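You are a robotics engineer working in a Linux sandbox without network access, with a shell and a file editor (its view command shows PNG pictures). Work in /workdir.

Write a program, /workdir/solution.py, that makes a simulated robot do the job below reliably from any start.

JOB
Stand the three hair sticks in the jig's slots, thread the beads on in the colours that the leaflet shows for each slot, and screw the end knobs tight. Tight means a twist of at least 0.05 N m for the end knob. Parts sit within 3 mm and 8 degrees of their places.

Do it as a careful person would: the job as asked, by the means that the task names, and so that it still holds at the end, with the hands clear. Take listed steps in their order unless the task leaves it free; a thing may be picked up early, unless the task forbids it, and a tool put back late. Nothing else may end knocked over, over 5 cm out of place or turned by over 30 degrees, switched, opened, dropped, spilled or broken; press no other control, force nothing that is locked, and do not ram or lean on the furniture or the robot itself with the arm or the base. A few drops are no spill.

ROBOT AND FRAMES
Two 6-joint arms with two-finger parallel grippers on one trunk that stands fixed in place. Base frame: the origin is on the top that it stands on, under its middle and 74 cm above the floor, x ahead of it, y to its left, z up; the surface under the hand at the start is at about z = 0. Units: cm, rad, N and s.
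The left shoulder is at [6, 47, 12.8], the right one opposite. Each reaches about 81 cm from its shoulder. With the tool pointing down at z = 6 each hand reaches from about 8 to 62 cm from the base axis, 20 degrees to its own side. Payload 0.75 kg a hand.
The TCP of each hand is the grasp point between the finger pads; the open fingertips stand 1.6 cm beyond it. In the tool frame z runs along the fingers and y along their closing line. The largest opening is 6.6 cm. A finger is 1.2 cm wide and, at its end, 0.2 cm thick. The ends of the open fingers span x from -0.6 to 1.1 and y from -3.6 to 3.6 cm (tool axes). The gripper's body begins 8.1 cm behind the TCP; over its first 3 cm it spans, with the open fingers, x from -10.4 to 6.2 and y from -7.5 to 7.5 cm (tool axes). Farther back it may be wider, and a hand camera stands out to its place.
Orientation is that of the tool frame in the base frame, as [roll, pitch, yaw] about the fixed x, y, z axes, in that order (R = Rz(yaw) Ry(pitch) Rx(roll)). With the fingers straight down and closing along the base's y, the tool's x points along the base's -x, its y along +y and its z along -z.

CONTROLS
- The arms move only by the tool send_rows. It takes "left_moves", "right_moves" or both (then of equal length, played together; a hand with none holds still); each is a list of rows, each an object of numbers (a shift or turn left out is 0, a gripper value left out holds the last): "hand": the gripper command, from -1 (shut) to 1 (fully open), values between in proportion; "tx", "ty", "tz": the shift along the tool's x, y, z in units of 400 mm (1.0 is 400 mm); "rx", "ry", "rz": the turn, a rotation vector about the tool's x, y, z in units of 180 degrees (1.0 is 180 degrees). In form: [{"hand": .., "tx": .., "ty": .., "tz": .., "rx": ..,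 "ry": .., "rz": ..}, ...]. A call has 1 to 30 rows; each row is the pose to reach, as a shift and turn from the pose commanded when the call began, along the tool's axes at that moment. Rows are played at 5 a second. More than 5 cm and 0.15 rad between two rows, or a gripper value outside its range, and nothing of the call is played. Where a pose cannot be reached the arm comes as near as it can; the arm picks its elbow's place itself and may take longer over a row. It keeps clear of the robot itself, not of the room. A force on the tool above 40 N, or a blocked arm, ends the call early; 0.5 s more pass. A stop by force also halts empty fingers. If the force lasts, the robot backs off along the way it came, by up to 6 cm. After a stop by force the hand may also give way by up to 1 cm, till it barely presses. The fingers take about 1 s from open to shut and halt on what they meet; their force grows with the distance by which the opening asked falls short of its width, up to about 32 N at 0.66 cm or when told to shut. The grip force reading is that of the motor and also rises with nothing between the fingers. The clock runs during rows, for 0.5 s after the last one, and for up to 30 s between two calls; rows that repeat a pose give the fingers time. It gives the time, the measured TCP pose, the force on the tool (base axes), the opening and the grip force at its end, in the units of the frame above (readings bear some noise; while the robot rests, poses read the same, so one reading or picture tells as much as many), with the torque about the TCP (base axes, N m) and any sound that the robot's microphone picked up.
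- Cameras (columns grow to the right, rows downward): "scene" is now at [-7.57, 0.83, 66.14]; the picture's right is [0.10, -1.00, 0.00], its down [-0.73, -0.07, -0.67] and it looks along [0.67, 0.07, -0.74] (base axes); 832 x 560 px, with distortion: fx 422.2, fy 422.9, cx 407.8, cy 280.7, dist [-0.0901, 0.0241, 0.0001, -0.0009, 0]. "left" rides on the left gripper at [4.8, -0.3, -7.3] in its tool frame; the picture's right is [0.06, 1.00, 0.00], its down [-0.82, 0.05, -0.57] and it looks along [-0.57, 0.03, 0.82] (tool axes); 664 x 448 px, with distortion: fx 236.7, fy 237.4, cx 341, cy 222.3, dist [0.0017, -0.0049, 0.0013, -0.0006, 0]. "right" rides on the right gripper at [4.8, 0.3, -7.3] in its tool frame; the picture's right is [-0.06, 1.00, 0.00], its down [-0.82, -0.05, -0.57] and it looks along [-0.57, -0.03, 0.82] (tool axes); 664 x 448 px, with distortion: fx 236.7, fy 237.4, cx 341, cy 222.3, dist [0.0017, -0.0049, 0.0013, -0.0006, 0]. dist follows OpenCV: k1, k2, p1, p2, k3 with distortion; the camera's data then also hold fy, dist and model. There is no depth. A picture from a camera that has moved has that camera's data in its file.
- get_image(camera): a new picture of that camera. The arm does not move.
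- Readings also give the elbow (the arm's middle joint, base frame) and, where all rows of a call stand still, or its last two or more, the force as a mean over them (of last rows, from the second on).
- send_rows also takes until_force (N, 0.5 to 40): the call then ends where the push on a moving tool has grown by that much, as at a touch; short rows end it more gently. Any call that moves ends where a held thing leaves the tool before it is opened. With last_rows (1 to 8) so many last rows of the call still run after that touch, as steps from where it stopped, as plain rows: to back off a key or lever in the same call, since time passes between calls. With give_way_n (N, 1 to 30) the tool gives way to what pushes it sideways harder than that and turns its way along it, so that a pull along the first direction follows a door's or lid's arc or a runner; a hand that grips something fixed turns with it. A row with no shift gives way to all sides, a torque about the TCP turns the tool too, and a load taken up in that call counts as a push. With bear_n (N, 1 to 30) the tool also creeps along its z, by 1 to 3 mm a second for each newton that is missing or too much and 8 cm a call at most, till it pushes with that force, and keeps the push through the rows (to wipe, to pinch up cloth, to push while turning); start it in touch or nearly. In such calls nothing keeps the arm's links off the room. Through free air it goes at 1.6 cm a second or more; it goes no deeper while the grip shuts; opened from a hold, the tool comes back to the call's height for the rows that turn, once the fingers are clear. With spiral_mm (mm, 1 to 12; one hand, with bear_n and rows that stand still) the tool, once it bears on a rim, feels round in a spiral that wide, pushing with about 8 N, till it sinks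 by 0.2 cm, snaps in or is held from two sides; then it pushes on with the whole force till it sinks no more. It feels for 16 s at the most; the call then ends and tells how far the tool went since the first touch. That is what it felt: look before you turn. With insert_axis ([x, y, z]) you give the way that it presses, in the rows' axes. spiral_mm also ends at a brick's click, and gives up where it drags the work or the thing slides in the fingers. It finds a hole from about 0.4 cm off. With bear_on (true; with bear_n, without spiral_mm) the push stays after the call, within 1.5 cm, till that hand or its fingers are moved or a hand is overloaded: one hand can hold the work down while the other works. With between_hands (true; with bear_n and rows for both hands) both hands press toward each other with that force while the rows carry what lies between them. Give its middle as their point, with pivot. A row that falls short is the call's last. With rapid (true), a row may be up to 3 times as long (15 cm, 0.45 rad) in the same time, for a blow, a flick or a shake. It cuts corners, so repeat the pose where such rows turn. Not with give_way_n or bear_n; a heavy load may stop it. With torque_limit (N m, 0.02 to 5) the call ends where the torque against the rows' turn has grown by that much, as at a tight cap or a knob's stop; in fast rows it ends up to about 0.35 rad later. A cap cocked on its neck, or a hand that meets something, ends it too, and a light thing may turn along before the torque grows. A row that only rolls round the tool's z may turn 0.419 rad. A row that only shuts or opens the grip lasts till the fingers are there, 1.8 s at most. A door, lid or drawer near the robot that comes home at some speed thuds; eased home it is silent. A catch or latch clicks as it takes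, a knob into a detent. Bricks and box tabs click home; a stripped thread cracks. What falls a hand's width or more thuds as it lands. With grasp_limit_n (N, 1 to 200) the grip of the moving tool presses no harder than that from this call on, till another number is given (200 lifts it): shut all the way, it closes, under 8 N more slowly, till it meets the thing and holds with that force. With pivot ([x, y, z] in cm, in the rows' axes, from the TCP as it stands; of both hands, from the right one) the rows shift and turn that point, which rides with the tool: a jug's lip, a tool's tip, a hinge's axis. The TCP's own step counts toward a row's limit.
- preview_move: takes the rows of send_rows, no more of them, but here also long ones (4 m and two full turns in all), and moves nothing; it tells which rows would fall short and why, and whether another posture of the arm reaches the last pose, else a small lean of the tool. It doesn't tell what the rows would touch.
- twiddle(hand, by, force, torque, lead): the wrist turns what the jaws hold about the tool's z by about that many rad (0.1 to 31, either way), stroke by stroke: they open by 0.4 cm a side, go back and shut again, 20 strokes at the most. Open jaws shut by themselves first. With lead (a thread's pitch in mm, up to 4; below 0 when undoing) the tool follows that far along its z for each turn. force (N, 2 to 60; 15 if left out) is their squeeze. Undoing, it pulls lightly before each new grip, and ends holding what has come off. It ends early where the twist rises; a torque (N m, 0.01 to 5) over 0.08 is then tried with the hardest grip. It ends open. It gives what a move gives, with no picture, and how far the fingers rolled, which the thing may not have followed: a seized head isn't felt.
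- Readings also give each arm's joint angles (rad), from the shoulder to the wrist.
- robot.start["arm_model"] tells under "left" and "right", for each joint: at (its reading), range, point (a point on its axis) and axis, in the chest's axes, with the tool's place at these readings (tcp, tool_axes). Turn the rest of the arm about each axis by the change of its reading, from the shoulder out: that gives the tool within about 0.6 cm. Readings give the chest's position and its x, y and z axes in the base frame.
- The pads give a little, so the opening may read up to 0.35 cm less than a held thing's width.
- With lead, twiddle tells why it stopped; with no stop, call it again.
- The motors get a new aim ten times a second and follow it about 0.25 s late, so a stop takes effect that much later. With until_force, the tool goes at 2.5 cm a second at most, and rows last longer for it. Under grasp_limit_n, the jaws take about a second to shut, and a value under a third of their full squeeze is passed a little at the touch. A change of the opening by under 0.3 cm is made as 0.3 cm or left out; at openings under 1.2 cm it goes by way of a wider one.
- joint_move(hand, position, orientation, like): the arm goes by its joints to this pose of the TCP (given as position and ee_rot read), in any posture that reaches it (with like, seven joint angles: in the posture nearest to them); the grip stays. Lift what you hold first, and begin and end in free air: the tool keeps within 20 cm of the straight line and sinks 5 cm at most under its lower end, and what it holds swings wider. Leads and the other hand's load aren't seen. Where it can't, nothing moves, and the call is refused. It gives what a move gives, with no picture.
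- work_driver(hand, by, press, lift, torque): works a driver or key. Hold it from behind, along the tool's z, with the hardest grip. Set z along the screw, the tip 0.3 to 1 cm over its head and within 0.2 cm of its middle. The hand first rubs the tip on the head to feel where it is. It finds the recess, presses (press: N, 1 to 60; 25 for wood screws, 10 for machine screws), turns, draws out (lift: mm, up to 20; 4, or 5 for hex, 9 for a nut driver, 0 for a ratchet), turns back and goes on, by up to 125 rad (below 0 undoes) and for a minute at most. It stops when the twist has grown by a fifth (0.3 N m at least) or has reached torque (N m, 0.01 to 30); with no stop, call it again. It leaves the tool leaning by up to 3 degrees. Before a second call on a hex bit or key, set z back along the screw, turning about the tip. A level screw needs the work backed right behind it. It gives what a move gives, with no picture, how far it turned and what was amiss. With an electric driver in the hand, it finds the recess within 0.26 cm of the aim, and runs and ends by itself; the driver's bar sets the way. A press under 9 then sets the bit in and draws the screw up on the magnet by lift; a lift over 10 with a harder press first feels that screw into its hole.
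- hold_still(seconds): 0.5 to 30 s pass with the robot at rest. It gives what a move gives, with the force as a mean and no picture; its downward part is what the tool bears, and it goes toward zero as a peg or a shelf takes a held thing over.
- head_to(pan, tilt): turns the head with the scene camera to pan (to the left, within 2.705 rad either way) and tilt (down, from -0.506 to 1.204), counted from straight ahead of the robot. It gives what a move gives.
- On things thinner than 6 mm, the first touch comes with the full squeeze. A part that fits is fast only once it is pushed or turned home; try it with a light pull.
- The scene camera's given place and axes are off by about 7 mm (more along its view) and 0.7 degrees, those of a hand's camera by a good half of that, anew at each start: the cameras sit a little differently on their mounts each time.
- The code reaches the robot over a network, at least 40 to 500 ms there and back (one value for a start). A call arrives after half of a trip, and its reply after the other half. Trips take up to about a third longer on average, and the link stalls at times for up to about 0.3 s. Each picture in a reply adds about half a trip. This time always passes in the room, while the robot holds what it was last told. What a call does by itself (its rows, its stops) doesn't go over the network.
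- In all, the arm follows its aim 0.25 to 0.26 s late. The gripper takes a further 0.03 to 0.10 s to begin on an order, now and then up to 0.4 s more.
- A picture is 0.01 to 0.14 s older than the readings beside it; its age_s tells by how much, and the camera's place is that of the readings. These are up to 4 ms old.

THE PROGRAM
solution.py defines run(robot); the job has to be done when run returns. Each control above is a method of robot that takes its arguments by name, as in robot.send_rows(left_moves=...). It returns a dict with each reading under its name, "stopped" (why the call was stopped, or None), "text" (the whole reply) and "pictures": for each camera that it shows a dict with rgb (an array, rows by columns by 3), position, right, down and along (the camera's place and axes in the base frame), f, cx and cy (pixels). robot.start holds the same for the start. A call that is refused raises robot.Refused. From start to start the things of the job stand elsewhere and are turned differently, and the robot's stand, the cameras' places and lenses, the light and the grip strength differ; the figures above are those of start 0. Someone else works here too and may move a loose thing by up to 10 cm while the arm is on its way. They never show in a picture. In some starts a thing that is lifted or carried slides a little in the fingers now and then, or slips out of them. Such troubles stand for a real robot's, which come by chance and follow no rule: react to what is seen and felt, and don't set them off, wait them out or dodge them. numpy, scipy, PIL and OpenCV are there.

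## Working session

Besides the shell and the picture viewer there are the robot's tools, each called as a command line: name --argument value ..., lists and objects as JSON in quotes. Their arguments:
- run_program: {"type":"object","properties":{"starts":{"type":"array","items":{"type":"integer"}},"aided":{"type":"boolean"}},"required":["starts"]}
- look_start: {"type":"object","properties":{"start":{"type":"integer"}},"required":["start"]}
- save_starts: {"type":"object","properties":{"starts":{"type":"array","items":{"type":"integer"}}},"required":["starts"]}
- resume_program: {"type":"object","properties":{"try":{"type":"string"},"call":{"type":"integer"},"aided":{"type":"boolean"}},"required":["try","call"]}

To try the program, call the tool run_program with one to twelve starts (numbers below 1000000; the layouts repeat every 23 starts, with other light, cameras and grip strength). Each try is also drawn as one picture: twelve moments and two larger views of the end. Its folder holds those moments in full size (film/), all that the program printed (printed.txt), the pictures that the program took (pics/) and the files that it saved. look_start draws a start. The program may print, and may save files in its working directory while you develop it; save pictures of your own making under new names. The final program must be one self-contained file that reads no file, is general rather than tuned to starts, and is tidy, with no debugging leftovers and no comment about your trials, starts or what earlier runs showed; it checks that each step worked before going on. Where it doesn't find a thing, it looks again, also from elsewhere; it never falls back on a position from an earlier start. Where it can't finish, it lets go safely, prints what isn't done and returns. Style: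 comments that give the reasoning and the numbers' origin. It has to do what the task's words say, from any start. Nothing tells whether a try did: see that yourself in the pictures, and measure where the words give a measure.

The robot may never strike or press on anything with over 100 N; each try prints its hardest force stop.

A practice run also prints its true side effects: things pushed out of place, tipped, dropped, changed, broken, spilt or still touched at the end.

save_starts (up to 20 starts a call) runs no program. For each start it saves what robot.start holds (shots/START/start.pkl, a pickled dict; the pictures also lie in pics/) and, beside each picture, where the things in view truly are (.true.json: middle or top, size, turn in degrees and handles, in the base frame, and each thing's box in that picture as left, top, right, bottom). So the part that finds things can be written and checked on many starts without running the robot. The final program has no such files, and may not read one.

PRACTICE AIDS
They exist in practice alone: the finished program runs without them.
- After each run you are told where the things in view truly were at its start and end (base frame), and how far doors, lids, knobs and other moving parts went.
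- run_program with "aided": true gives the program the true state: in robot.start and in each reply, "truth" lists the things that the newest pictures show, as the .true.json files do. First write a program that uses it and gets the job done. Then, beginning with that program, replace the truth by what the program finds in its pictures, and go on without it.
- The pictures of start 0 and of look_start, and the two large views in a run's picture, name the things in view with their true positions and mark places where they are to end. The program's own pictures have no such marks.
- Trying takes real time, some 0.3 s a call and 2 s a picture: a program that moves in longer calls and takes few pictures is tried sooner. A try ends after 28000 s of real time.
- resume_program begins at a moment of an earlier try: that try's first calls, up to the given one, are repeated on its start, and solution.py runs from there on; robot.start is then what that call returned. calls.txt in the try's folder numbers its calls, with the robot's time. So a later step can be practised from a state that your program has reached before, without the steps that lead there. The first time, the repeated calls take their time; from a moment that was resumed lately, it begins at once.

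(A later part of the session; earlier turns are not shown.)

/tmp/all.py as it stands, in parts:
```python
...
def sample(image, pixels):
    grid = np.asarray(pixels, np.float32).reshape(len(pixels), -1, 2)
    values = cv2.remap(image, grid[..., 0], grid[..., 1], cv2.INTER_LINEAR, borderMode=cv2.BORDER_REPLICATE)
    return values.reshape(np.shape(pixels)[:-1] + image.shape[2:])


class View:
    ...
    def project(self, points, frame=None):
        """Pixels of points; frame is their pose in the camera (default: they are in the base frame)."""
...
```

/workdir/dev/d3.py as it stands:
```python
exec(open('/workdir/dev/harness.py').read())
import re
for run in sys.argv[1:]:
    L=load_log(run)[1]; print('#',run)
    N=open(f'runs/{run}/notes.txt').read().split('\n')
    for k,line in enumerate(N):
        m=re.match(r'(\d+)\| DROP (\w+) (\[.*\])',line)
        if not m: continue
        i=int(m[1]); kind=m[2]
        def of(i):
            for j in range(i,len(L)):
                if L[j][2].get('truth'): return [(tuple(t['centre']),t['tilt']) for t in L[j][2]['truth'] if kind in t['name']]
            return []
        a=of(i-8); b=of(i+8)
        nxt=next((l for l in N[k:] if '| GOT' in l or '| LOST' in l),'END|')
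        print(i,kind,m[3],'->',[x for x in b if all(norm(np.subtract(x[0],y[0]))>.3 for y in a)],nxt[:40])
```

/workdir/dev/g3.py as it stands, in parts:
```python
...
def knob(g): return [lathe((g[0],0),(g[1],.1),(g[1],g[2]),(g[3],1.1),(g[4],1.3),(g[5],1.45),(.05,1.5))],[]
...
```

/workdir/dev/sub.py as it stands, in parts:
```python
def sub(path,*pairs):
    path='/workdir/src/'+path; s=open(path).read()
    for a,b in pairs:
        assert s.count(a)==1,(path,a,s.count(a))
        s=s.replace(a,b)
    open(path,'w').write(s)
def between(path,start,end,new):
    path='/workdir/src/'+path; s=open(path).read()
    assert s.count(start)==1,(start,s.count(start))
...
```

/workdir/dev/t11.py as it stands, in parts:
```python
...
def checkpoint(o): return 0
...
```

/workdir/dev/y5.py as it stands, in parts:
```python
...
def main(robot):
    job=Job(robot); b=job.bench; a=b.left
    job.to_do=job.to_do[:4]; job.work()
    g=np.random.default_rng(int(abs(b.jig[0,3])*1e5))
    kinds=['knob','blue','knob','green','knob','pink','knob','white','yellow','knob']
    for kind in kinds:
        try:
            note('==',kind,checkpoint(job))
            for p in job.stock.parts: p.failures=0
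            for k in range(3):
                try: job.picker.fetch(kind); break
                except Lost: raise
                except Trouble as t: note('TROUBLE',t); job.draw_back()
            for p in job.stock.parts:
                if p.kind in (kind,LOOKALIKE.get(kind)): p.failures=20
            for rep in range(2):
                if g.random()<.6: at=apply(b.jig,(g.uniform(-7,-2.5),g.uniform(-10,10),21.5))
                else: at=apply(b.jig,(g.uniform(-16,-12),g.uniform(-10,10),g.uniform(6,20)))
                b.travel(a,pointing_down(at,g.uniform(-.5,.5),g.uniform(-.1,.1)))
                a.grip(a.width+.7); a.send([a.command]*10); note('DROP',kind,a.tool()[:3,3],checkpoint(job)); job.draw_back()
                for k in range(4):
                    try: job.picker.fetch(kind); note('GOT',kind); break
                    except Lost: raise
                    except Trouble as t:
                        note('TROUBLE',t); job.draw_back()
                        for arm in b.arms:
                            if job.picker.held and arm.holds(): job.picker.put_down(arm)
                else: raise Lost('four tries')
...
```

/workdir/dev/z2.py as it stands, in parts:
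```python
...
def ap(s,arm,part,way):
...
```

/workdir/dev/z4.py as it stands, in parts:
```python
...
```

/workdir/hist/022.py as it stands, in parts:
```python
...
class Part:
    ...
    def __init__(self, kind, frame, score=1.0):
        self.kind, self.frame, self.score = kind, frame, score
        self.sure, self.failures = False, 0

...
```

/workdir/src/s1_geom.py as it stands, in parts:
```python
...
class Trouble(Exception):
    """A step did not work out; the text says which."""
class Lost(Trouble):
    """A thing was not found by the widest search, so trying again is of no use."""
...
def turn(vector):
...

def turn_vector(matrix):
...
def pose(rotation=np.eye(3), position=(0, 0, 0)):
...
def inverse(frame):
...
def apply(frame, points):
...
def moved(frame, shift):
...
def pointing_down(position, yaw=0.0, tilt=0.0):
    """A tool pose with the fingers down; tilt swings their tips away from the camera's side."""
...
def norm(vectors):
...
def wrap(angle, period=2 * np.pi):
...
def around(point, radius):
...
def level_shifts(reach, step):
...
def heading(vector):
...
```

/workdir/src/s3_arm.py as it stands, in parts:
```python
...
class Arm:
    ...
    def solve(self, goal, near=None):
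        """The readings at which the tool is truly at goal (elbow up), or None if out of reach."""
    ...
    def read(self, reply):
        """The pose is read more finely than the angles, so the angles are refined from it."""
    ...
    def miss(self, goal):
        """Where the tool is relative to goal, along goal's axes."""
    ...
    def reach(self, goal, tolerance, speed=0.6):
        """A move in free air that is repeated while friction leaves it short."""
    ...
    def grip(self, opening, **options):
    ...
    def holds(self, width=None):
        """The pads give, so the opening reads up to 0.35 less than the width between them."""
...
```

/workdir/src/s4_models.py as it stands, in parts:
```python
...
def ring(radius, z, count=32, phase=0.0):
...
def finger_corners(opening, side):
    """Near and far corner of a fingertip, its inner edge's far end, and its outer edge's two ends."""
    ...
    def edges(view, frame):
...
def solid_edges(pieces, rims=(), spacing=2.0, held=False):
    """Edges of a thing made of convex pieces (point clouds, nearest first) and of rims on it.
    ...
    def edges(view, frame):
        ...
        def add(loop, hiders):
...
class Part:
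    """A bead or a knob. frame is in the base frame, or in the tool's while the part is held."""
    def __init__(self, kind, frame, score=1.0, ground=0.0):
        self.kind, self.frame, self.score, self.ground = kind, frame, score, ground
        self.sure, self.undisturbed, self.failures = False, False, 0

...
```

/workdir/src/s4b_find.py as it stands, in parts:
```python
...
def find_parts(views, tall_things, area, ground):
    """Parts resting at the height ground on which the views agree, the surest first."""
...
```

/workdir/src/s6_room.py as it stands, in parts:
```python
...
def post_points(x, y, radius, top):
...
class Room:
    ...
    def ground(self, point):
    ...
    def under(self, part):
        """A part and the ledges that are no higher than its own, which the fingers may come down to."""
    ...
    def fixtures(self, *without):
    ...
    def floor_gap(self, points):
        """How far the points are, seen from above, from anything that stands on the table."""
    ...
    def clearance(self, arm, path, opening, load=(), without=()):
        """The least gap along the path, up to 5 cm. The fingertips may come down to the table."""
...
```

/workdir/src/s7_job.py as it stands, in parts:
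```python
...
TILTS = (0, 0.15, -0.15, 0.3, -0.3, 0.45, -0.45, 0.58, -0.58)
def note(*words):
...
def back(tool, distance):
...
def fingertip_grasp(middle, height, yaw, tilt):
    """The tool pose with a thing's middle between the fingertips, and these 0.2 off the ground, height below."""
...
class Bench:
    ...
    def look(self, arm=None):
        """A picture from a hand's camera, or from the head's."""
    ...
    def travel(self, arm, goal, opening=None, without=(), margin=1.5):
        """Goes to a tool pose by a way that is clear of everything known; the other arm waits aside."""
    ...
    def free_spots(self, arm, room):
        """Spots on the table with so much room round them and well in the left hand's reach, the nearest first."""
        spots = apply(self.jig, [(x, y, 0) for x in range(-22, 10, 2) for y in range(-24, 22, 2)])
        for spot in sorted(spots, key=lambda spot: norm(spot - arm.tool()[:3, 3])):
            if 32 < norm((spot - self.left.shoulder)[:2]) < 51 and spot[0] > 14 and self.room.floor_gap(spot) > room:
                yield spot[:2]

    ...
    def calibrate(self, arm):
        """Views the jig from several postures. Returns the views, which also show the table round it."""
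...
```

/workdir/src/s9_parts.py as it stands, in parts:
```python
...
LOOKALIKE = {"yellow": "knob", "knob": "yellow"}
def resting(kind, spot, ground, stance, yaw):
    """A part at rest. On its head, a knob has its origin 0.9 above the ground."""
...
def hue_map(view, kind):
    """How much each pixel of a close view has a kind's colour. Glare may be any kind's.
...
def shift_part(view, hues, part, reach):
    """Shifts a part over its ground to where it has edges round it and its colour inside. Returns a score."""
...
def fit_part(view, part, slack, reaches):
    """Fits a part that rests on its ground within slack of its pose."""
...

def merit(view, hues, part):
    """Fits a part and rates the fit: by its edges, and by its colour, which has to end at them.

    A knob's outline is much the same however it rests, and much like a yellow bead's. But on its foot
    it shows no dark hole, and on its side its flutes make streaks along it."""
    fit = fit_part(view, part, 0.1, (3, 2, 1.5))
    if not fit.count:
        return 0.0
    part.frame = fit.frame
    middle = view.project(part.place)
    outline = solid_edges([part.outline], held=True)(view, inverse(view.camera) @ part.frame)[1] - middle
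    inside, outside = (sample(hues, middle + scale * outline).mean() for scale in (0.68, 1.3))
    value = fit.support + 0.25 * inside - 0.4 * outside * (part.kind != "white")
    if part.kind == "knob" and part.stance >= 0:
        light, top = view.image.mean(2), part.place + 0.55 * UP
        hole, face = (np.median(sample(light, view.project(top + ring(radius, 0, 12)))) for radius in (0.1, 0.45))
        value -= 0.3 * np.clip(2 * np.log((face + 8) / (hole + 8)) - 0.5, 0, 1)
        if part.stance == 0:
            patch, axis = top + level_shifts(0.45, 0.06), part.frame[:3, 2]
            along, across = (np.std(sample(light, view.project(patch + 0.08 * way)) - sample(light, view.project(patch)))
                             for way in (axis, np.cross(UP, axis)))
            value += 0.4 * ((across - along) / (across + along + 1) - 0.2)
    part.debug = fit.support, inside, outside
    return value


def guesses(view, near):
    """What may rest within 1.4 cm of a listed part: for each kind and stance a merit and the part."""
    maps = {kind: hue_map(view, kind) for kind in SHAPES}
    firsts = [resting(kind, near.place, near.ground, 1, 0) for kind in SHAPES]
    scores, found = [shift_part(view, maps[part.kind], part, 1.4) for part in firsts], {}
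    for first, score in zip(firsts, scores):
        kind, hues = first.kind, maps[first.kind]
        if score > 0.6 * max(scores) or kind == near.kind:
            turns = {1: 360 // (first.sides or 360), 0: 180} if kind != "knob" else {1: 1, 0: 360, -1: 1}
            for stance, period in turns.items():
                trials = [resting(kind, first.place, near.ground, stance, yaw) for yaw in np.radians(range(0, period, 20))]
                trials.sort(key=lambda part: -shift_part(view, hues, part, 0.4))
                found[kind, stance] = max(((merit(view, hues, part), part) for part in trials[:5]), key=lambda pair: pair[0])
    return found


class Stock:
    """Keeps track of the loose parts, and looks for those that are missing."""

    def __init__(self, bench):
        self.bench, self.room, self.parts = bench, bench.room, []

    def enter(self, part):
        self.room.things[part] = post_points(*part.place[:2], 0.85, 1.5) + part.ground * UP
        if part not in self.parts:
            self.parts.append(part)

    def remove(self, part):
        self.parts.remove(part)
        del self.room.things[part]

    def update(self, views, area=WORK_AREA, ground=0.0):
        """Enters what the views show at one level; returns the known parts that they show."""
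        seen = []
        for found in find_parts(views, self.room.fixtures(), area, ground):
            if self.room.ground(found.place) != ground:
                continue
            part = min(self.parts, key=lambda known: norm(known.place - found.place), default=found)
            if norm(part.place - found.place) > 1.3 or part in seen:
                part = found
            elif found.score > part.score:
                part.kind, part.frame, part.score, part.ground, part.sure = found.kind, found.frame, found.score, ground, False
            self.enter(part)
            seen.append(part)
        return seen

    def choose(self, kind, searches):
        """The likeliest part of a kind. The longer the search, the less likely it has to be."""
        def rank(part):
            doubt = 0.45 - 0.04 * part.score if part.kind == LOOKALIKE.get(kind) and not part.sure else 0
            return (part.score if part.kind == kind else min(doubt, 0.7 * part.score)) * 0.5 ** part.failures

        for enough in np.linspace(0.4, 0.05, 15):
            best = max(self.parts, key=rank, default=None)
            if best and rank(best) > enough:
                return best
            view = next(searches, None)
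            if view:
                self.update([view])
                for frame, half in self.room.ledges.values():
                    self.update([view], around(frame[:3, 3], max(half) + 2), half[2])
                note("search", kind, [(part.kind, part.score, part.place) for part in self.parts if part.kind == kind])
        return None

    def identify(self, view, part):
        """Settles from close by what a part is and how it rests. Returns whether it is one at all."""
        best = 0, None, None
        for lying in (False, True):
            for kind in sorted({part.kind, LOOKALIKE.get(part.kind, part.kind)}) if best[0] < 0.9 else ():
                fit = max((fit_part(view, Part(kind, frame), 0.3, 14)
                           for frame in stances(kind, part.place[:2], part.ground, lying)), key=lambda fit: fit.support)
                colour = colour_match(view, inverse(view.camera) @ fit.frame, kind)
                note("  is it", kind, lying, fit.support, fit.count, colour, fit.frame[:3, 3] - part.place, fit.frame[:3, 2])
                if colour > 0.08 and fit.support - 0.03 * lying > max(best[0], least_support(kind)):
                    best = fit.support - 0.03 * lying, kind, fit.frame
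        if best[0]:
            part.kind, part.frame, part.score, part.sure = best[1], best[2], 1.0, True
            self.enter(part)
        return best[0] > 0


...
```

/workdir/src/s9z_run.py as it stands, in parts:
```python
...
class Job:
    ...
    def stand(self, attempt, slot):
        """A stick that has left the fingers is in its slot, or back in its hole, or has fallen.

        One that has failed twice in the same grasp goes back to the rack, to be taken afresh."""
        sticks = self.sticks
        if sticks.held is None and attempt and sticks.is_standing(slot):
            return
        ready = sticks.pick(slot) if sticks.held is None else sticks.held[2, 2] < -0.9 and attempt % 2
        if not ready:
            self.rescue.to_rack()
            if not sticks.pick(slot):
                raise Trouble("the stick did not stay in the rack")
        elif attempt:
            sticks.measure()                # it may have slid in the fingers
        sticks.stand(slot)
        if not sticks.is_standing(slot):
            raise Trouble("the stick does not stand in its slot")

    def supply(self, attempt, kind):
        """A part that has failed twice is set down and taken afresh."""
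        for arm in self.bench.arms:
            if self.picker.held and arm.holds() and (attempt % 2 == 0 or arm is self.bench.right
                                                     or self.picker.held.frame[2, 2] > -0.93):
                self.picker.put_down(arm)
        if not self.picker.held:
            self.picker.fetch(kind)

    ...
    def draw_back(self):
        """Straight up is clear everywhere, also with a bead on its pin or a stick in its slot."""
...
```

View /workdir/v/a.png

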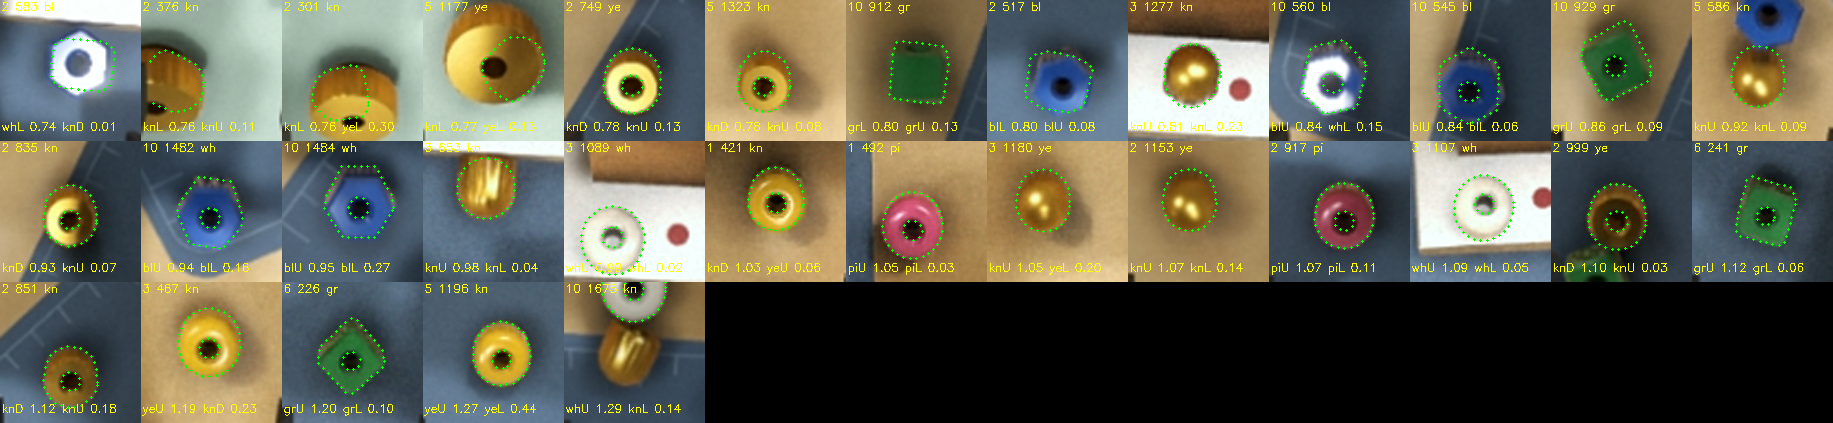

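```bash
cd /workdir; python - <<'EOF'
exec(open('/workdir/dev/sub.py').read())
sub('s4_models.py',("self.sure, self.undisturbed, self.failures = False, False, 0","self.sure, self.failures = False, 0"))
between('s9_parts.py','def merit(','def guesses','''def merit(view, hues, part):
    """Fits a part and rates the fit: by its edges, and by its colour, which has to end at them.

    Outlines are much the same in any stance, so marks on top count too: a dark hole where none
    should be, and the streaks that its flutes make along a lying knob."""
    fit = fit_part(view, part, 0.1, (3, 2, 1.5))
    if not fit.count:
        return 0.0
    part.frame = fit.frame
    middle, light, top = view.project(part.place), view.image.mean(2), part.place + 0.55 * UP
    outline = solid_edges([part.outline], held=True)(view, inverse(view.camera) @ part.frame)[1] - middle
    inside, outside = (sample(hues, middle + scale * outline).mean() for scale in (0.68, 1.3))
    value = fit.support + 0.25 * inside - 0.4 * outside * (part.kind != "white")        # the plate is white too
    if part.stance == 0 or (part.kind, part.stance) == ("knob", 1):
        hole, face = (np.median(sample(light, view.project(top + ring(radius, 0, 12)))) for radius in (0.1, 0.45))
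        value -= 0.3 * np.clip(2 * np.log((face + 8) / (hole + 8)) - 0.5, 0, 1)
    if (part.kind, part.stance) == ("knob", 0):
        patch, axis = top + level_shifts(0.45, 0.06), part.frame[:3, 2]
        along, across = (np.std(sample(light, view.project(patch + 0.08 * way)) - sample(light, view.project(patch)))
                         for way in (axis, np.cross(UP, axis)))
        value += 0.4 * ((across - along) / (across + along + 1) - 0.2)
    return value


''')
between('s9_parts.py','class Stock:',None,'''class Stock:
    """Keeps track of the loose parts, and looks for those that are missing."""

    def __init__(self, bench):
        self.bench, self.room, self.parts = bench, bench.room, []
        self.upset = set()                  # the kinds of which one may no longer be on its foot

    def enter(self, part):
        """A doubtful find is listed, but is no obstacle."""
        solid = part.sure or part.score > 0.4 and not part.ground
        self.room.things[part] = (post_points(*part.place[:2], 0.85, 1.5) + part.ground * UP)[:None if solid else 0]
        if part not in self.parts:
            self.parts.append(part)

    def remove(self, part):
        self.parts.remove(part)
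        del self.room.things[part]

    def update(self, views, area=WORK_AREA, ground=0.0):
        """Enters what the views show at one level; returns the known parts that they show.

        With the head turned, its camera may put a part 2 cm from where a hand's camera does."""
        seen = []
        for found in find_parts(views, self.room.fixtures(), area, ground):
            def distance(known):
                alike = found.kind in (known.kind, LOOKALIKE.get(known.kind)) and known not in seen and known.score
                return norm(known.place - found.place) / (2.2 if alike else 1.2)

            if self.room.ground(found.place) == ground:
                part = min(self.parts, key=distance, default=found)
                if distance(part) > 1:
                    part = found
                elif found.score > part.score and part not in seen:
                    part.kind, part.frame, part.score, part.ground, part.sure = found.kind, found.frame, found.score, ground, False
                self.enter(part)
                seen.append(part)
        return seen

    def choose(self, kind, searches):
        """The likeliest part of a kind. The longer the search, the less likely it has to be."""
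        def rank(part):
            doubt = 0.45 - 0.04 * part.score if part.kind == LOOKALIKE.get(kind) and not part.sure else 0
            return (part.score if part.kind == kind else min(doubt, 0.7 * part.score)) * 0.7 ** part.failures

        for enough in np.linspace(0.4, 0.05, 15):
            best = max(self.parts, key=rank, default=None)
            if best and rank(best) > enough:
                return best
            view = next(searches, None)
            if view:
                self.update([view])
                for frame, half in self.room.ledges.values():
                    self.update([view], around(frame[:3, 3], max(half) + 2), half[2])
                note("search", kind, [(part.kind, part.score, part.place) for part in self.parts if part.kind == kind])
        return None

    def identify(self, views, part):
        """Settles what a part is and how it rests, from ever more close views till they leave no doubt.

        A merit counts by what it has over 0.5. Things that are not of the kit stay under 0.78."""
        totals, best, mean = {}, {}, 0.0
        for count, view in enumerate(views, 1):
            for (kind, stance), (value, guess) in guesses(view, part).items():
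                value -= 0.0 if stance == 1 else 0.04 if kind in self.upset else 0.2
                value -= 0.0 if kind == part.kind else 0.1 * norm(guess.place - part.place) ** 2 + 0.04
                totals[kind, stance] = totals.get((kind, stance), 0) + max(value - 0.46, 0)
                best[kind, stance] = max(best.get((kind, stance), (-9, None)), (value, guess), key=lambda pair: pair[0])
            first, second = sorted(totals, key=totals.get, reverse=True)[:2]
            mean, (top, guess) = 0.5 + totals[first] / count, best[first]
            note("  is it", first, mean, second, totals[first] - totals[second], guess.place - part.place, guess.frame[:3, 2])
            if mean < 0.6 or mean > 0.85 and totals[first] - totals[second] > 0.12:
                break
        part.score, part.sure = 0.0, False      # it stays listed, so a false find is not tried again and again
        if mean > 0.72 and top > 0.74:
            part.kind, part.frame, part.score, part.sure = guess.kind, guess.frame, 1.0, True
            for double in [other for other in self.parts if other is not part and norm(other.place - part.place) < 1.2]:
                self.remove(double)
        self.enter(part)
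        if mean:
            self.update([view], around(part.place, 7), part.ground)
        return part.sure


class Picker:
    """Picks parts off the table, and moves those that the left hand cannot take upright."""

    def __init__(self, bench, stock):
        self.bench, self.room, self.stock = bench, bench.room, stock
        self.held = None                    # the part in a hand

    @staticmethod
    def grasp(part, yaw, tilt, aside):
        tool = fingertip_grasp(part.place, part.place[2] - part.ground, yaw, tilt)
        # A knob has to sit on the wrist's axis to be turned, and high, to leave the fingers off the beads.
        return tool @ pose(position=(0.25, 0, -0.15) if part.kind == "knob" and tilt == aside == 0 else (aside, 0, 0))

    def plan(self, arm, part, square, side=0.0):
        """The yaw, tilt and sideways shift that take a part with the most room, or None.

        A square grasp meets the part's sides, as nearly along its hole as can be. Any other serves
        only for a look, or to get the part out of a corner. side turns the yaw that is liked best."""
        count = 24 if not square else (part.sides or 24) if part.stance else 2
        first = heading(part.frame[:, 0 if part.stance else 2])
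        liked = heading(part.place - arm.shoulder) + side + 0.7 * (part.failures // 2) * (-1) ** part.failures
        ways = []
        for way in itertools.product(wrap(first + np.arange(count) * 2 * np.pi / count), TILTS,
                                     (0,) if square else (0, 0.35, -0.35)):
            yaw, tilt, aside = way
            if square:
                along = -self.grasp(part, *way)[:3, 2] @ part.frame[:3, 2]
                cost = 2 * np.arccos(np.clip(along if part.kind == "knob" else abs(along), -1, 1))
                cost += 2 * (tilt != 0 and part.stance == 1) + 0.1 * abs(wrap(yaw - liked))
            else:
                cost = 2 * abs(tilt) + 3 * abs(aside) + (0.8 if side else 0.1) * abs(wrap(yaw - liked))
                cost += abs(np.sin(2 * (yaw - first))) * (part.stance == 0 and not side)
            ways.append((cost, way))
        best = np.inf, None
        for cost, way in sorted(ways):
            path = [arm.solve(back(self.grasp(part, *way), distance)) for distance in (0, 3, 6) if cost < best[0]]
            if path and all(q is not None for q in path):
                gap = self.room.clearance(arm, path[2 * bool(side):], part.width + 1.2, without=self.room.under(part))
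                if gap > (0.25 if square else 0.1) and cost + max(1 - gap, 0) < best[0]:
                    best = cost + max(1 - gap, 0), way
        return best[1]

    def way_for(self, part, choices):
        """The arm and the way for a part, and whether that is square. The left arm is preferred."""
        bench = self.bench
        for square, arm in itertools.product(choices, bench.arms):
            way = self.plan(arm, part, square)
            if way and arm not in bench.calibrated:
                self.stock.update(bench.calibrate(arm))
                way = self.plan(arm, part, square)
            if way:
                return arm, way, square
        return None, None, False

    def close_views(self, arm, part):
        """From 6 cm off and from three sides, as the lamp's glare on a flat top shows from one side only."""
        for side in (0, 1.6, -1.6):
            way = self.plan(arm, part, False, side) or self.plan(arm, part, False, 0.1)
            if way:
                self.bench.travel(arm, back(self.grasp(part, *way), 6), part.width + 1.2)
                yield self.bench.look(arm)

    def pick(self, arm, part, way, square):
        bench, opening, (yaw, tilt, aside) = self.bench, part.width + 1.2, way
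        bench.travel(arm, back(self.grasp(part, *way), 5), opening)
        arm.go(back(self.grasp(part, *way), 2.5), speed=1.2)
        view, before = bench.look(arm), part.frame
        hues = hue_map(view, part.kind)
        shift_part(view, hues, part, 0.5)
        value = merit(view, hues, part)
        note("close", part.kind, value, part.place - before[:3, 3])
        if value < 0.5:
            part.frame = before
            raise Trouble(f"the {part.kind} part is no longer in place")
        yaw += square * turn_vector(part.frame @ inverse(before))[2]
        tool = self.grasp(part, yaw, tilt, aside)
        arm.reach(back(tool, 1.1), 0.2)
        arm.reach(tool, (0.1, 0.2, 0.13), 0.4)
        held = inverse(arm.tool()) @ part.frame
        arm.grip(0, grasp_limit_n=15)
        note("grip", arm.miss(tool), arm.width, arm.squeeze)
        if not (arm.holds(part.width) if square else arm.holds() and arm.width < 2.1):
            arm.grip(opening)
            self.stock.upset.add(part.kind)
            raise Trouble(f"the fingers missed the {part.kind} part")
        if part.kind != "knob" and held[2, 2] > 0:      # a bead is the same either way up
            held = held @ pose(turn([0, np.pi, 0]))
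        self.stock.remove(part)
        self.held = Part(part.kind, pose(held[:3, :3], held[:3, 3] * [1, 0, 1]))
        bench.load = [self.held.place]
        arm.go(back(arm.tool(), 3), speed=1.5, free=False)

    def release(self, arm, opening):
        arm.grip(opening)
        self.held, self.bench.load = None, ()

    def sight_held(self, arm, views):
        """Fits the part between the fingers. If it has slid between the views, the last one counts."""
        part = self.held
        for use, slack in ((views, 1), (views[-1:], 1), (views[-1:], 2.5)):
            fit = Fit(part.edges(True), [(view, arm.mount) for view in use], part.frame,
                      slack * np.array([0.15, 0.04, 0.1, 0.02, 0.06, 0.04]), (10 * slack, 4, 2, 1.5),
                      pivot=pose(position=part.place))
            note("held", fit.support, fit.count, fit.frame[:3, 3], fit.frame[:3, 3] - part.place, fit.frame[:3, 2])
            if fit.support > 0.5:
                part.frame = fit.frame
                return True
        return False

    def setting_down(self, arm, spot, yaw):
        """The tool pose that sets the held part on a spot, on its foot if possible, and the part at rest there.

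        Let go within 30 degrees of a stance it rocks into it; it would tip over at about 40."""
        axis = self.held.frame[:3, 2]
        tilt = np.arctan2(-axis[0], -axis[2]) if abs(axis[1]) < 0.4 else 0
        if abs(tilt) > max(TILTS) + 0.55:
            tilt -= np.copysign(np.pi / 2, tilt)
        tool = pointing_down((0, 0, 0), yaw, np.clip(tilt, min(TILTS), max(TILTS)))
        fingertips, frame = np.vstack([finger_corners(arm.width, side)[:2] for side in (-1, 1)]), tool @ self.held.frame
        lowest = min(apply(frame, self.held.outline)[:, 2].min(), apply(tool, fingertips)[:, 2].min())
        stance = int(frame[2, 2] / 0.8)
        return (moved(tool, np.r_[spot - frame[:2, 3], 0.05 - lowest]),
                resting(self.held.kind, spot, 0.0, stance, heading(frame[:, 0 if stance else 2])))

    def free_place(self, arm):
        """A spot and a yaw for setting the part down, if possible where the left hand can take it best."""
        places = []
        for spot in itertools.islice(self.bench.free_spots(arm, 2.8), 30):
            for yaw in heading(spot - arm.shoulder[:2]) + np.array([0, 0.7, -0.7, 1.6, -1.6, 3.1]):
                tool, part = self.setting_down(arm, spot, yaw)
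                path = [arm.solve(back(tool, distance)) for distance in (0, 2.5, 5)]
                if all(q is not None for q in path) and self.room.clearance(arm, path, 3.0, self.bench.load) > 0.8:
                    way = self.plan(self.bench.left, part, True)
                    if way and abs(way[1]) == (0 if part.stance == 1 else max(TILTS)):
                        return spot, yaw
                    places.append((spot, yaw))
        if not places:
            raise Trouble("there is no free spot to set the part down")
        return places[RANDOM.integers(len(places))]

    def put_down(self, arm):
        bench, held = self.bench, self.held
        for _ in range(4):
            spot, yaw = self.free_place(arm)
            bench.travel(arm, back(self.setting_down(arm, spot, yaw)[0], 5))
            view = bench.look(arm)
            self.sight_held(arm, [view])
            outline = view.project(held.outline * 1.15, inverse(arm.mount) @ held.frame)
            cv2.fillConvexPoly(view.free, cv2.convexHull(np.int32(outline)), 0)
            self.stock.update([view], around(spot, 5))
            if self.room.floor_gap(np.r_[spot, 0]) > 2:
                break
        tool, part = self.setting_down(arm, spot, yaw)
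        arm.go(back(tool, 1.2), speed=1.2)
        arm.reach(tool, (0.3, 0.3, 0.15), 0.4)
        note("put", arm.miss(tool), spot, part.stance)
        self.release(arm, arm.width + 1.3)
        part.sure = True
        self.stock.enter(part)
        self.stock.upset.add(part.kind)
        arm.go(back(tool, 5), speed=1.5)

    def fetch(self, kind):
        """Ends with a part of the kind upright in the left hand."""
        bench, stock, searches = self.bench, self.stock, self.bench.searches()
        for _ in range(20):
            part = stock.choose(kind, searches)
            if part is None:
                continue
            # How it rests is seen only from close by; till then any way to it will do for a look.
            first_arm = self.way_for(part, [False])[0] or bench.left
            note("fetch", kind, part.kind, part.score, part.place, first_arm.side)
            found = stock.identify(self.close_views(first_arm, part), part)
            part.failures += not found or part.kind == kind
            if not found or part.kind != kind:
                continue
            arm, way, square = self.way_for(part, [True, False])
            if way and arm is not first_arm:            # each arm has its own small errors
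                way = stock.identify(self.close_views(arm, part), part) and part.kind == kind and self.plan(arm, part, square)
            note("way", arm and arm.side, way, square)
            if way:
                self.pick(arm, part, way, square)
                if arm is bench.left and square and way[1] == 0 and part.stance == 1:
                    return
                self.put_down(arm)
        raise Lost(f"no {kind} part could be taken")
''')
sub('s7_job.py',
('''        """Spots on the table with so much room round them and well in the left hand's reach, the nearest first."""''',
 '''        """Spots with so much room round them and well in the left hand's reach, the nearest first.

        Brass shows better on the mat, which begins 16 cm before the jig, than on the bare wood."""'''),
("""key=lambda spot: norm(spot - arm.tool()[:3, 3])):""","""key=lambda spot: norm(spot - arm.tool()[:3, 3]) + 10 * (spot[0] < self.jig[0, 3] - 15)):"""))
sub('s9z_run.py',
("""        if not self.picker.held:
            self.picker.fetch(kind)""","""        if attempt:
            self.stock.upset.add(kind)
        if not self.picker.held:
            self.picker.fetch(kind)"""))
s=open('/workdir/dev/y5.py').read().replace("checkpoint(job)); job.draw_back()","checkpoint(job)); job.draw_back(); job.stock.upset.add(kind)").replace("p.failures=20","p.failures=40")
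s=s.replace("kinds=['knob','blue','knob','green','knob','pink','knob','white','yellow','knob']","kinds=['knob','blue','green','knob','pink','white','yellow','knob']")
open('/workdir/dev/y5.py','w').write(s)
EOF
grep -n "upright\b" src/*.py | grep -v '"""\|#' | cut -c1-140; python dev/build.py; python dev/z4.py '*'; cp dev/y5.py solution.py; pkill -f xargs; pkill -f z2.py; ls idv
```

```text
src/s9b_pins.py:230:            upright = moved(tool, -lean - extra) @ pose(position=(arm.miss(tool)[0], 0, 0))
src/s9b_pins.py:231:            arm.reach(upright, (0.04, 0.04, 0.2), 0.3)
src/s9b_pins.py:232:            note("upright", arm.miss(upright), arm.width)
src/s9z_run.py:16:                      + [(f"set the stick in slot {slot + 1} upright", self.straighten, (slot,)) for slot in range(3)])
unused def on_level
unused in survey {'attempt'}
unused in straighten {'attempt'}
unused attrs {'pixels'}
unused consts ['BORDER_REPLICATE', 'MORPH_CLOSE', 'MORPH_BLACKHAT', 'INTER_LINEAR']
2337 lines; long: [669, 981, 1176, 1189, 1461, 1767, 1988]
392 34 0.29535579681396484 [1.04 1.19 1.28]
023_start3.pkl
023_start9.pkl
027_start10.pkl
027_start11.pkl
027_start5.pkl
027_start6.pkl
027_start7.pkl
029_start1.pkl
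029_start11.pkl
029_start6.pkl
030_start10.pkl
030_start2.pkl
030_start3.pkl
030_start5.pkl
```

run_program --starts '[2,3,10,6]' --aided true

```text
start 2: the program ran to its end; ended at 1696 s after 978 calls; force stops 0; side effects: hs bead21 on the floor; picture: runs/031_start2/film.png
truly, at the start (base frame, cm): hair stick middle [38.3, 36.4, 8.6], turned -93.0 degrees; green bead middle [49.6, -0.8, 0.6], turned 63.0 degrees; white bead middle [24.4, 22.1, 0.6], turned -114.0 degrees; pink bead middle [42.0, -0.4, 0.6], turned 134.0 degrees; white bead middle [28.3, 18.6, 0.6], turned 84.0 degrees; hair stick middle [42.4, 34.6, 8.6], turned -158.0 degrees; blue bead middle [49.1, 3.4, 0.6], turned -91.0 degrees; yellow bead middle [28.2, -3.8, 0.6], turned -51.0 degrees; blue bead middle [30.1, 40.1, 0.6], turned -25.0 degrees; white bead middle [41.2, -7.5, 0.6], turned -85.0 degrees; hair stick middle [46.8, 32.4, 8.6], turned -48.0 degrees; pink bead middle [22.4, 13.5, 0.6], turned 87.0 degrees; green bead middle [30.6, 25.0, 0.6], turned -133.0 degrees; yellow bead middle [17.0, 20.9, 0.6], turned -35.0 degrees; pink bead middle [46.8, 14.4, 0.6], turned -41.0 degrees; end knob middle [48.0, 8.0, 0.7], turned -85.0 degrees
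truly, at the end (base frame, cm): hair stick middle [38.0, 11.2, 9.0], turned -92.0 degrees; green bead middle [49.6, -0.8, 0.6], turned 63.0 degrees; white bead middle [24.7, 22.9, 0.6], turned -101.0 degrees; pink bead middle [42.0, -0.4, 0.6], turned 134.0 degrees; white bead middle [29.9, 23.2, 0.6], turned 6.0 degrees; hair stick middle [38.0, 17.0, 9.0], turned -95.0 degrees; blue bead middle [24.2, 13.6, 0.6], turned -133.0 degrees; yellow bead middle [25.9, 19.1, 0.6], turned 92.0 degrees; blue bead middle [30.1, 40.1, 0.6], turned -25.0 degrees; white bead middle [41.2, -7.5, 0.6], turned -85.0 degrees; hair stick middle [38.0, 22.8, 9.0], turned -93.0 degrees; pink bead middle [22.4, 13.5, 0.6], turned 87.0 degrees; yellow bead middle [16.7, 20.8, 0.6], turned -33.0 degrees; pink bead middle [23.9, 7.0, 0.6], turned 177.0 degrees; end knob middle [27.9, 9.2, 0.7], turned 144.0 degrees; end knob middle [45.7, 2.3, 0.7], turned -116.0 degrees
544 green no green part could be taken
calls 978 cpu 135

start 3: the program ran to its end; ended at 1998 s after 1065 calls; force stops 0; side effects: none; picture: runs/031_start3/film.png
truly, at the start (base frame, cm): hair stick middle [33.9, 39.5, 8.6], turned -70.0 degrees; green bead middle [53.2, -7.5, 0.6], turned 172.0 degrees; white bead middle [25.3, 31.6, 0.6], turned -149.0 degrees; pink bead middle [50.4, -0.6, 0.6], turned 169.0 degrees; white bead middle [49.8, 32.5, 0.6], turned 58.0 degrees; hair stick middle [38.5, 39.5, 8.6], turned -135.0 degrees; blue bead middle [19.3, 19.2, 0.6], turned 137.0 degrees; yellow bead middle [21.0, 5.3, 0.6], turned 48.0 degrees; blue bead middle [26.8, 25.5, 0.6], turned 172.0 degrees; white bead middle [27.3, -3.2, 0.6], turned -167.0 degrees; hair stick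 middle [43.4, 39.1, 8.6], turned -25.0 degrees; pink bead middle [49.9, 19.4, 0.6], turned 44.0 degrees; green bead middle [33.6, 0.9, 0.6], turned 114.0 degrees; yellow bead middle [19.9, 36.7, 0.6], turned 167.0 degrees; pink bead middle [47.9, 23.2, 0.6], turned 58.0 degrees; end knob middle [50.2, 15.3, 0.7], turned -63.0 degrees
truly, at the end (base frame, cm): hair stick middle [38.0, 11.2, 9.0], turned -90.0 degrees; green bead middle [53.2, -7.5, 0.6], turned 172.0 degrees; white bead middle [25.3, 31.6, 0.6], turned -149.0 degrees; pink bead middle [50.4, -0.6, 0.6], turned 169.0 degrees; white bead middle [30.1, 22.8, 0.6], turned -96.0 degrees; hair stick middle [38.0, 17.0, 9.0], turned -92.0 degrees; blue bead middle [-3.9, 37.9, 0.6], turned -80.0 degrees; yellow bead middle [23.9, 9.1, 0.6], turned -96.0 degrees; blue bead middle [22.6, 23.8, 0.6], turned -173.0 degrees; white bead middle [27.3, -3.2, 0.6], turned -167.0 degrees; hair stick middle [38.0, 22.8, 9.0], turned -91.0 degrees; pink bead middle [49.9, 19.4, 0.6], turned 44.0 degrees; green bead middle [27.9, 13.0, 0.6], turned 35.0 degrees; yellow bead middle [19.9, 36.7, 0.6], turned 167.0 degrees; pink bead middle [23.0, 14.9, 0.6], turned 41.0 degrees; end knob middle [50.2, 15.3, 0.7], turned -63.0 degrees
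500 blue four tries
calls 1065 cpu 138

start 10: the program ran to its end; ended at 1889 s after 1042 calls; force stops 0; side effects: hs bead13 on the floor; picture: runs/031_start10/film.png
truly, at the start (base frame, cm): hair stick middle [31.8, 38.9, 8.6], turned -73.0 degrees; green bead middle [19.3, 10.7, 0.6], turned -105.0 degrees; white bead middle [24.3, 32.6, 0.6], turned 6.0 degrees; pink bead middle [23.8, 10.0, 0.6], turned 124.0 degrees; white bead middle [20.8, 22.1, 0.6], turned -109.0 degrees; hair stick middle [36.4, 38.6, 8.6], turned -138.0 degrees; blue bead middle [22.2, 3.4, 0.6], turned -52.0 degrees; yellow bead middle [28.2, -3.4, 0.6], turned -15.0 degrees; blue bead middle [35.7, 30.7, 0.6], turned 50.0 degrees; white bead middle [35.2, -1.7, 0.6], turned 126.0 degrees; hair stick middle [41.2, 38.0, 8.6], turned -28.0 degrees; pink bead middle [13.4, 21.7, 0.6], turned 161.0 degrees; green bead middle [26.0, 3.9, 0.6], turned 75.0 degrees; yellow bead middle [19.5, 36.3, 0.6], turned 124.0 degrees; pink bead middle [9.5, 24.8, 0.6], turned -54.0 degrees; end knob middle [37.8, 3.8, 0.7], turned -108.0 degrees
truly, at the end (base frame, cm): hair stick middle [33.0, 11.2, 9.0], turned -90.0 degrees; green bead middle [18.8, 17.8, 0.6], turned -157.0 degrees; white bead middle [24.7, 33.2, 0.6], turned 11.0 degrees; pink bead middle [30.9, -36.2, 2.1], turned 110.0 degrees; white bead middle [20.8, 22.1, 0.6], turned -109.0 degrees; hair stick middle [33.1, 16.9, 9.0], turned -90.0 degrees; blue bead middle [22.2, 3.4, 0.6], turned -52.0 degrees; yellow bead middle [25.1, 9.2, 0.6], turned 118.0 degrees; blue bead middle [23.1, 15.2, 0.6], turned 58.0 degrees; hair stick middle [32.9, 22.9, 9.0], turned -91.0 degrees; pink bead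 middle [13.4, 21.7, 0.6], turned 161.0 degrees; green bead middle [26.0, 3.9, 0.6], turned 75.0 degrees; yellow bead middle [19.5, 36.3, 0.6], turned 124.0 degrees; pink bead middle [9.5, 24.8, 0.6], turned -54.0 degrees; end knob middle [37.8, 3.8, 0.7], turned -108.0 degrees; end knob middle [32.5, -7.1, 0.7], turned -56.0 degrees
727 pink no pink part could be taken
865 white no white part could be taken
calls 1042 cpu 138

start 6: the program ran to its end; ended at 1733 s after 848 calls; force stops 0; side effects: none; picture: runs/031_start6/film.png
truly, at the start (base frame, cm): hair stick middle [20.5, 38.4, 8.6], turned -50.0 degrees; green bead middle [43.8, 7.8, 0.6], turned -106.0 degrees; white bead middle [14.0, 29.3, 0.6], turned 111.0 degrees; pink bead middle [23.6, 0.2, 0.6], turned 147.0 degrees; white bead middle [36.2, 40.3, 0.6], turned -144.0 degrees; hair stick middle [24.8, 39.9, 8.6], turned -115.0 degrees; blue bead middle [44.6, 26.8, 0.6], turned -149.0 degrees; yellow bead middle [27.7, -3.6, 0.6], turned -66.0 degrees; blue bead middle [18.0, 16.6, 0.6], turned 43.0 degrees; white bead middle [34.2, 3.8, 0.6], turned 161.0 degrees; hair stick middle [29.6, 41.3, 8.6], turned -5.0 degrees; pink bead middle [24.1, 24.8, 0.6], turned 94.0 degrees; green bead middle [44.4, 19.0, 0.6], turned -133.0 degrees; yellow bead middle [25.8, 5.3, 0.6], turned -11.0 degrees; pink bead middle [20.7, 28.6, 0.6], turned 174.0 degrees; end knob middle [39.5, 2.0, 0.7], turned -74.0 degrees
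truly, at the end (base frame, cm): hair stick middle [33.0, 11.2, 9.0], turned -92.0 degrees; green bead middle [43.8, 7.8, 0.6], turned -106.0 degrees; white bead middle [14.0, 29.3, 0.6], turned 111.0 degrees; pink bead middle [23.6, 0.2, 0.6], turned 147.0 degrees; white bead middle [36.9, 36.9, 0.6], turned 84.0 degrees; hair stick middle [33.1, 17.1, 9.0], turned -90.0 degrees; blue bead middle [44.6, 26.8, 0.6], turned -149.0 degrees; yellow bead middle [27.7, -3.6, 0.6], turned -66.0 degrees; blue bead middle [20.2, 20.0, 0.6], turned 64.0 degrees; white bead middle [34.2, 3.8, 0.6], turned 161.0 degrees; hair stick middle [33.0, 22.8, 9.0], turned -92.0 degrees; pink bead middle [25.2, 19.1, 0.6], turned 148.0 degrees; green bead middle [19.8, 4.8, 0.6], turned 1.0 degrees; yellow bead middle [23.1, 15.1, 0.6], turned -133.0 degrees; pink bead middle [20.7, 28.6, 0.6], turned 174.0 degrees; end knob middle [38.9, 33.1, 0.7], turned 15.0 degrees
calls 848 cpu 78
```

```bash
cd /workdir; python dev/d3.py 031_start2 031_start3 031_start10 031_start6 | awk '/^#/{printf "\n%s: ",$0;next}{split($0,a,"|"); n=split(a[1],b," "); printf "%s:%d%s ",$2,b[n]-$1,(a[2]~/LOST/?"!":"")}'; echo; grep -h TROUBLE runs/031*/notes.txt | cut -c1-90; df -h /workdir | tail -1
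```

```text
# 031_start2: knob:64 knob:13 blue:61 blue:17 green:67! knob:97 knob:34 pink:14 pink:33 white:13 white:14 yellow:31 yellow:13 knob:44 knob:28 
# 031_start3: knob:28 knob:14 blue:114 blue:60! green:13 green:13 knob:44 knob:47 pink:29 pink:29 white:101 white:13 yellow:32 yellow:12 knob:54 knob:43 
# 031_start10: knob:29 knob:14 blue:13 blue:46 green:79 green:29 knob:50 knob:49 pink:67! white:44 white:78! yellow:32 yellow:28 knob:12 knob:56 
# 031_start6: knob:45 knob:28 blue:32 blue:12 green:33 green:29 knob:60 knob:47 pink:13 pink:13 white:13 white:12 yellow:14 yellow:28 knob:29 knob:42 
277| TROUBLE the left hand cannot reach [25.  11.8  3. ]
379| TROUBLE the blue part is no longer in place
568| TROUBLE no clear way for the left hand to [32.4 13.   8.4]
455| TROUBLE the left arm fell short
468| TROUBLE the left arm fell short
480| TROUBLE the left arm fell short
499| TROUBLE the left arm fell short
803| TROUBLE the white part is no longer in place
499| TROUBLE no clear way for the left hand to [23.1 19.6  8. ]
500| TROUBLE no clear way for the left hand to [23.1 19.6  8. ]
/dev/vda        252G   17G   66G  20% /
```

```bash
cd /workdir; ls; wc -l src/*; cat dev/build.py; cat dev/y1.py | head -80
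```

```text
dev
hist
idv
mont.py
pics
runs
shots
solution.py
src
src_old1
start0
v
zoom.py
   100 src/s1_geom.py
   148 src/s2_view.py
   193 src/s3_arm.py
   265 src/s4_models.py
    75 src/s4b_find.py
    85 src/s5_calib.py
   121 src/s6_room.py
   188 src/s7_job.py
    53 src/s7b_leaflet.py
   237 src/s8_sticks.py
   203 src/s8b_fallen.py
   356 src/s9_parts.py
   234 src/s9b_pins.py
   122 src/s9z_run.py
  2380 total
import ast,glob,re
src=''.join(open(f).read() for f in sorted(glob.glob('/workdir/src/s*.py')))
lines=src.split('\n'); drop=set()
tree=ast.parse(src)
for node in ast.walk(tree):
    if isinstance(node,ast.Expr) and isinstance(node.value,ast.Call) and getattr(node.value.func,'id','')=='note':
        drop|=set(range(node.lineno-1,node.end_lineno))
    if isinstance(node,ast.FunctionDef) and node.name=='note':
        drop|=set(range(node.lineno-1,node.end_lineno+2))
out='\n'.join(l for i,l in enumerate(lines) if i not in drop)
compile(out,'solution.py','exec')
assert 'note(' not in out and 'checkpoint' not in out
open('/workdir/solution.py','w').write(out)
# unused names
tree=ast.parse(out); words=re.findall(r'\w+',out)
for node in ast.walk(tree):
    if isinstance(node,(ast.FunctionDef,ast.ClassDef)) and words.count(node.name)<2 and node.name not in('run','__init__'): print('unused def',node.name)
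    if isinstance(node,ast.FunctionDef):
        st={n.id for n in ast.walk(node) if isinstance(n,ast.Name) and isinstance(n.ctx,ast.Store)}|{a.arg for a in node.args.args}
        ld={n.id for n in ast.walk(node) if isinstance(n,ast.Name) and isinstance(n.ctx,ast.Load)}
        if st-ld-{'_','self'}: print('unused in',node.name,st-ld-{'_','self'})
at={n.attr for n in ast.walk(tree) if isinstance(n,ast.Attribute) and isinstance(n.ctx,ast.Store)}
ld={n.attr for n in ast.walk(tree) if isinstance(n,ast.Attribute) and isinstance(n.ctx,ast.Load)}
print('unused attrs',at-ld)
print('unused consts',[w for w in set(words) if w.isupper() and len(w)>3 and words.count(w)<2])
print(len(out.split('\n')),'lines; long:',[i+1 for i,l in enumerate(out.split('\n')) if len(l)>125])
exec(open('/workdir/dev/harness.py').read())
_run=run
def run(robot):
    open('code.py','w').write(''.join(open(f).read() for f in sorted(glob.glob('/workdir/src/s*.py'))))
    harness(robot,_run)
```

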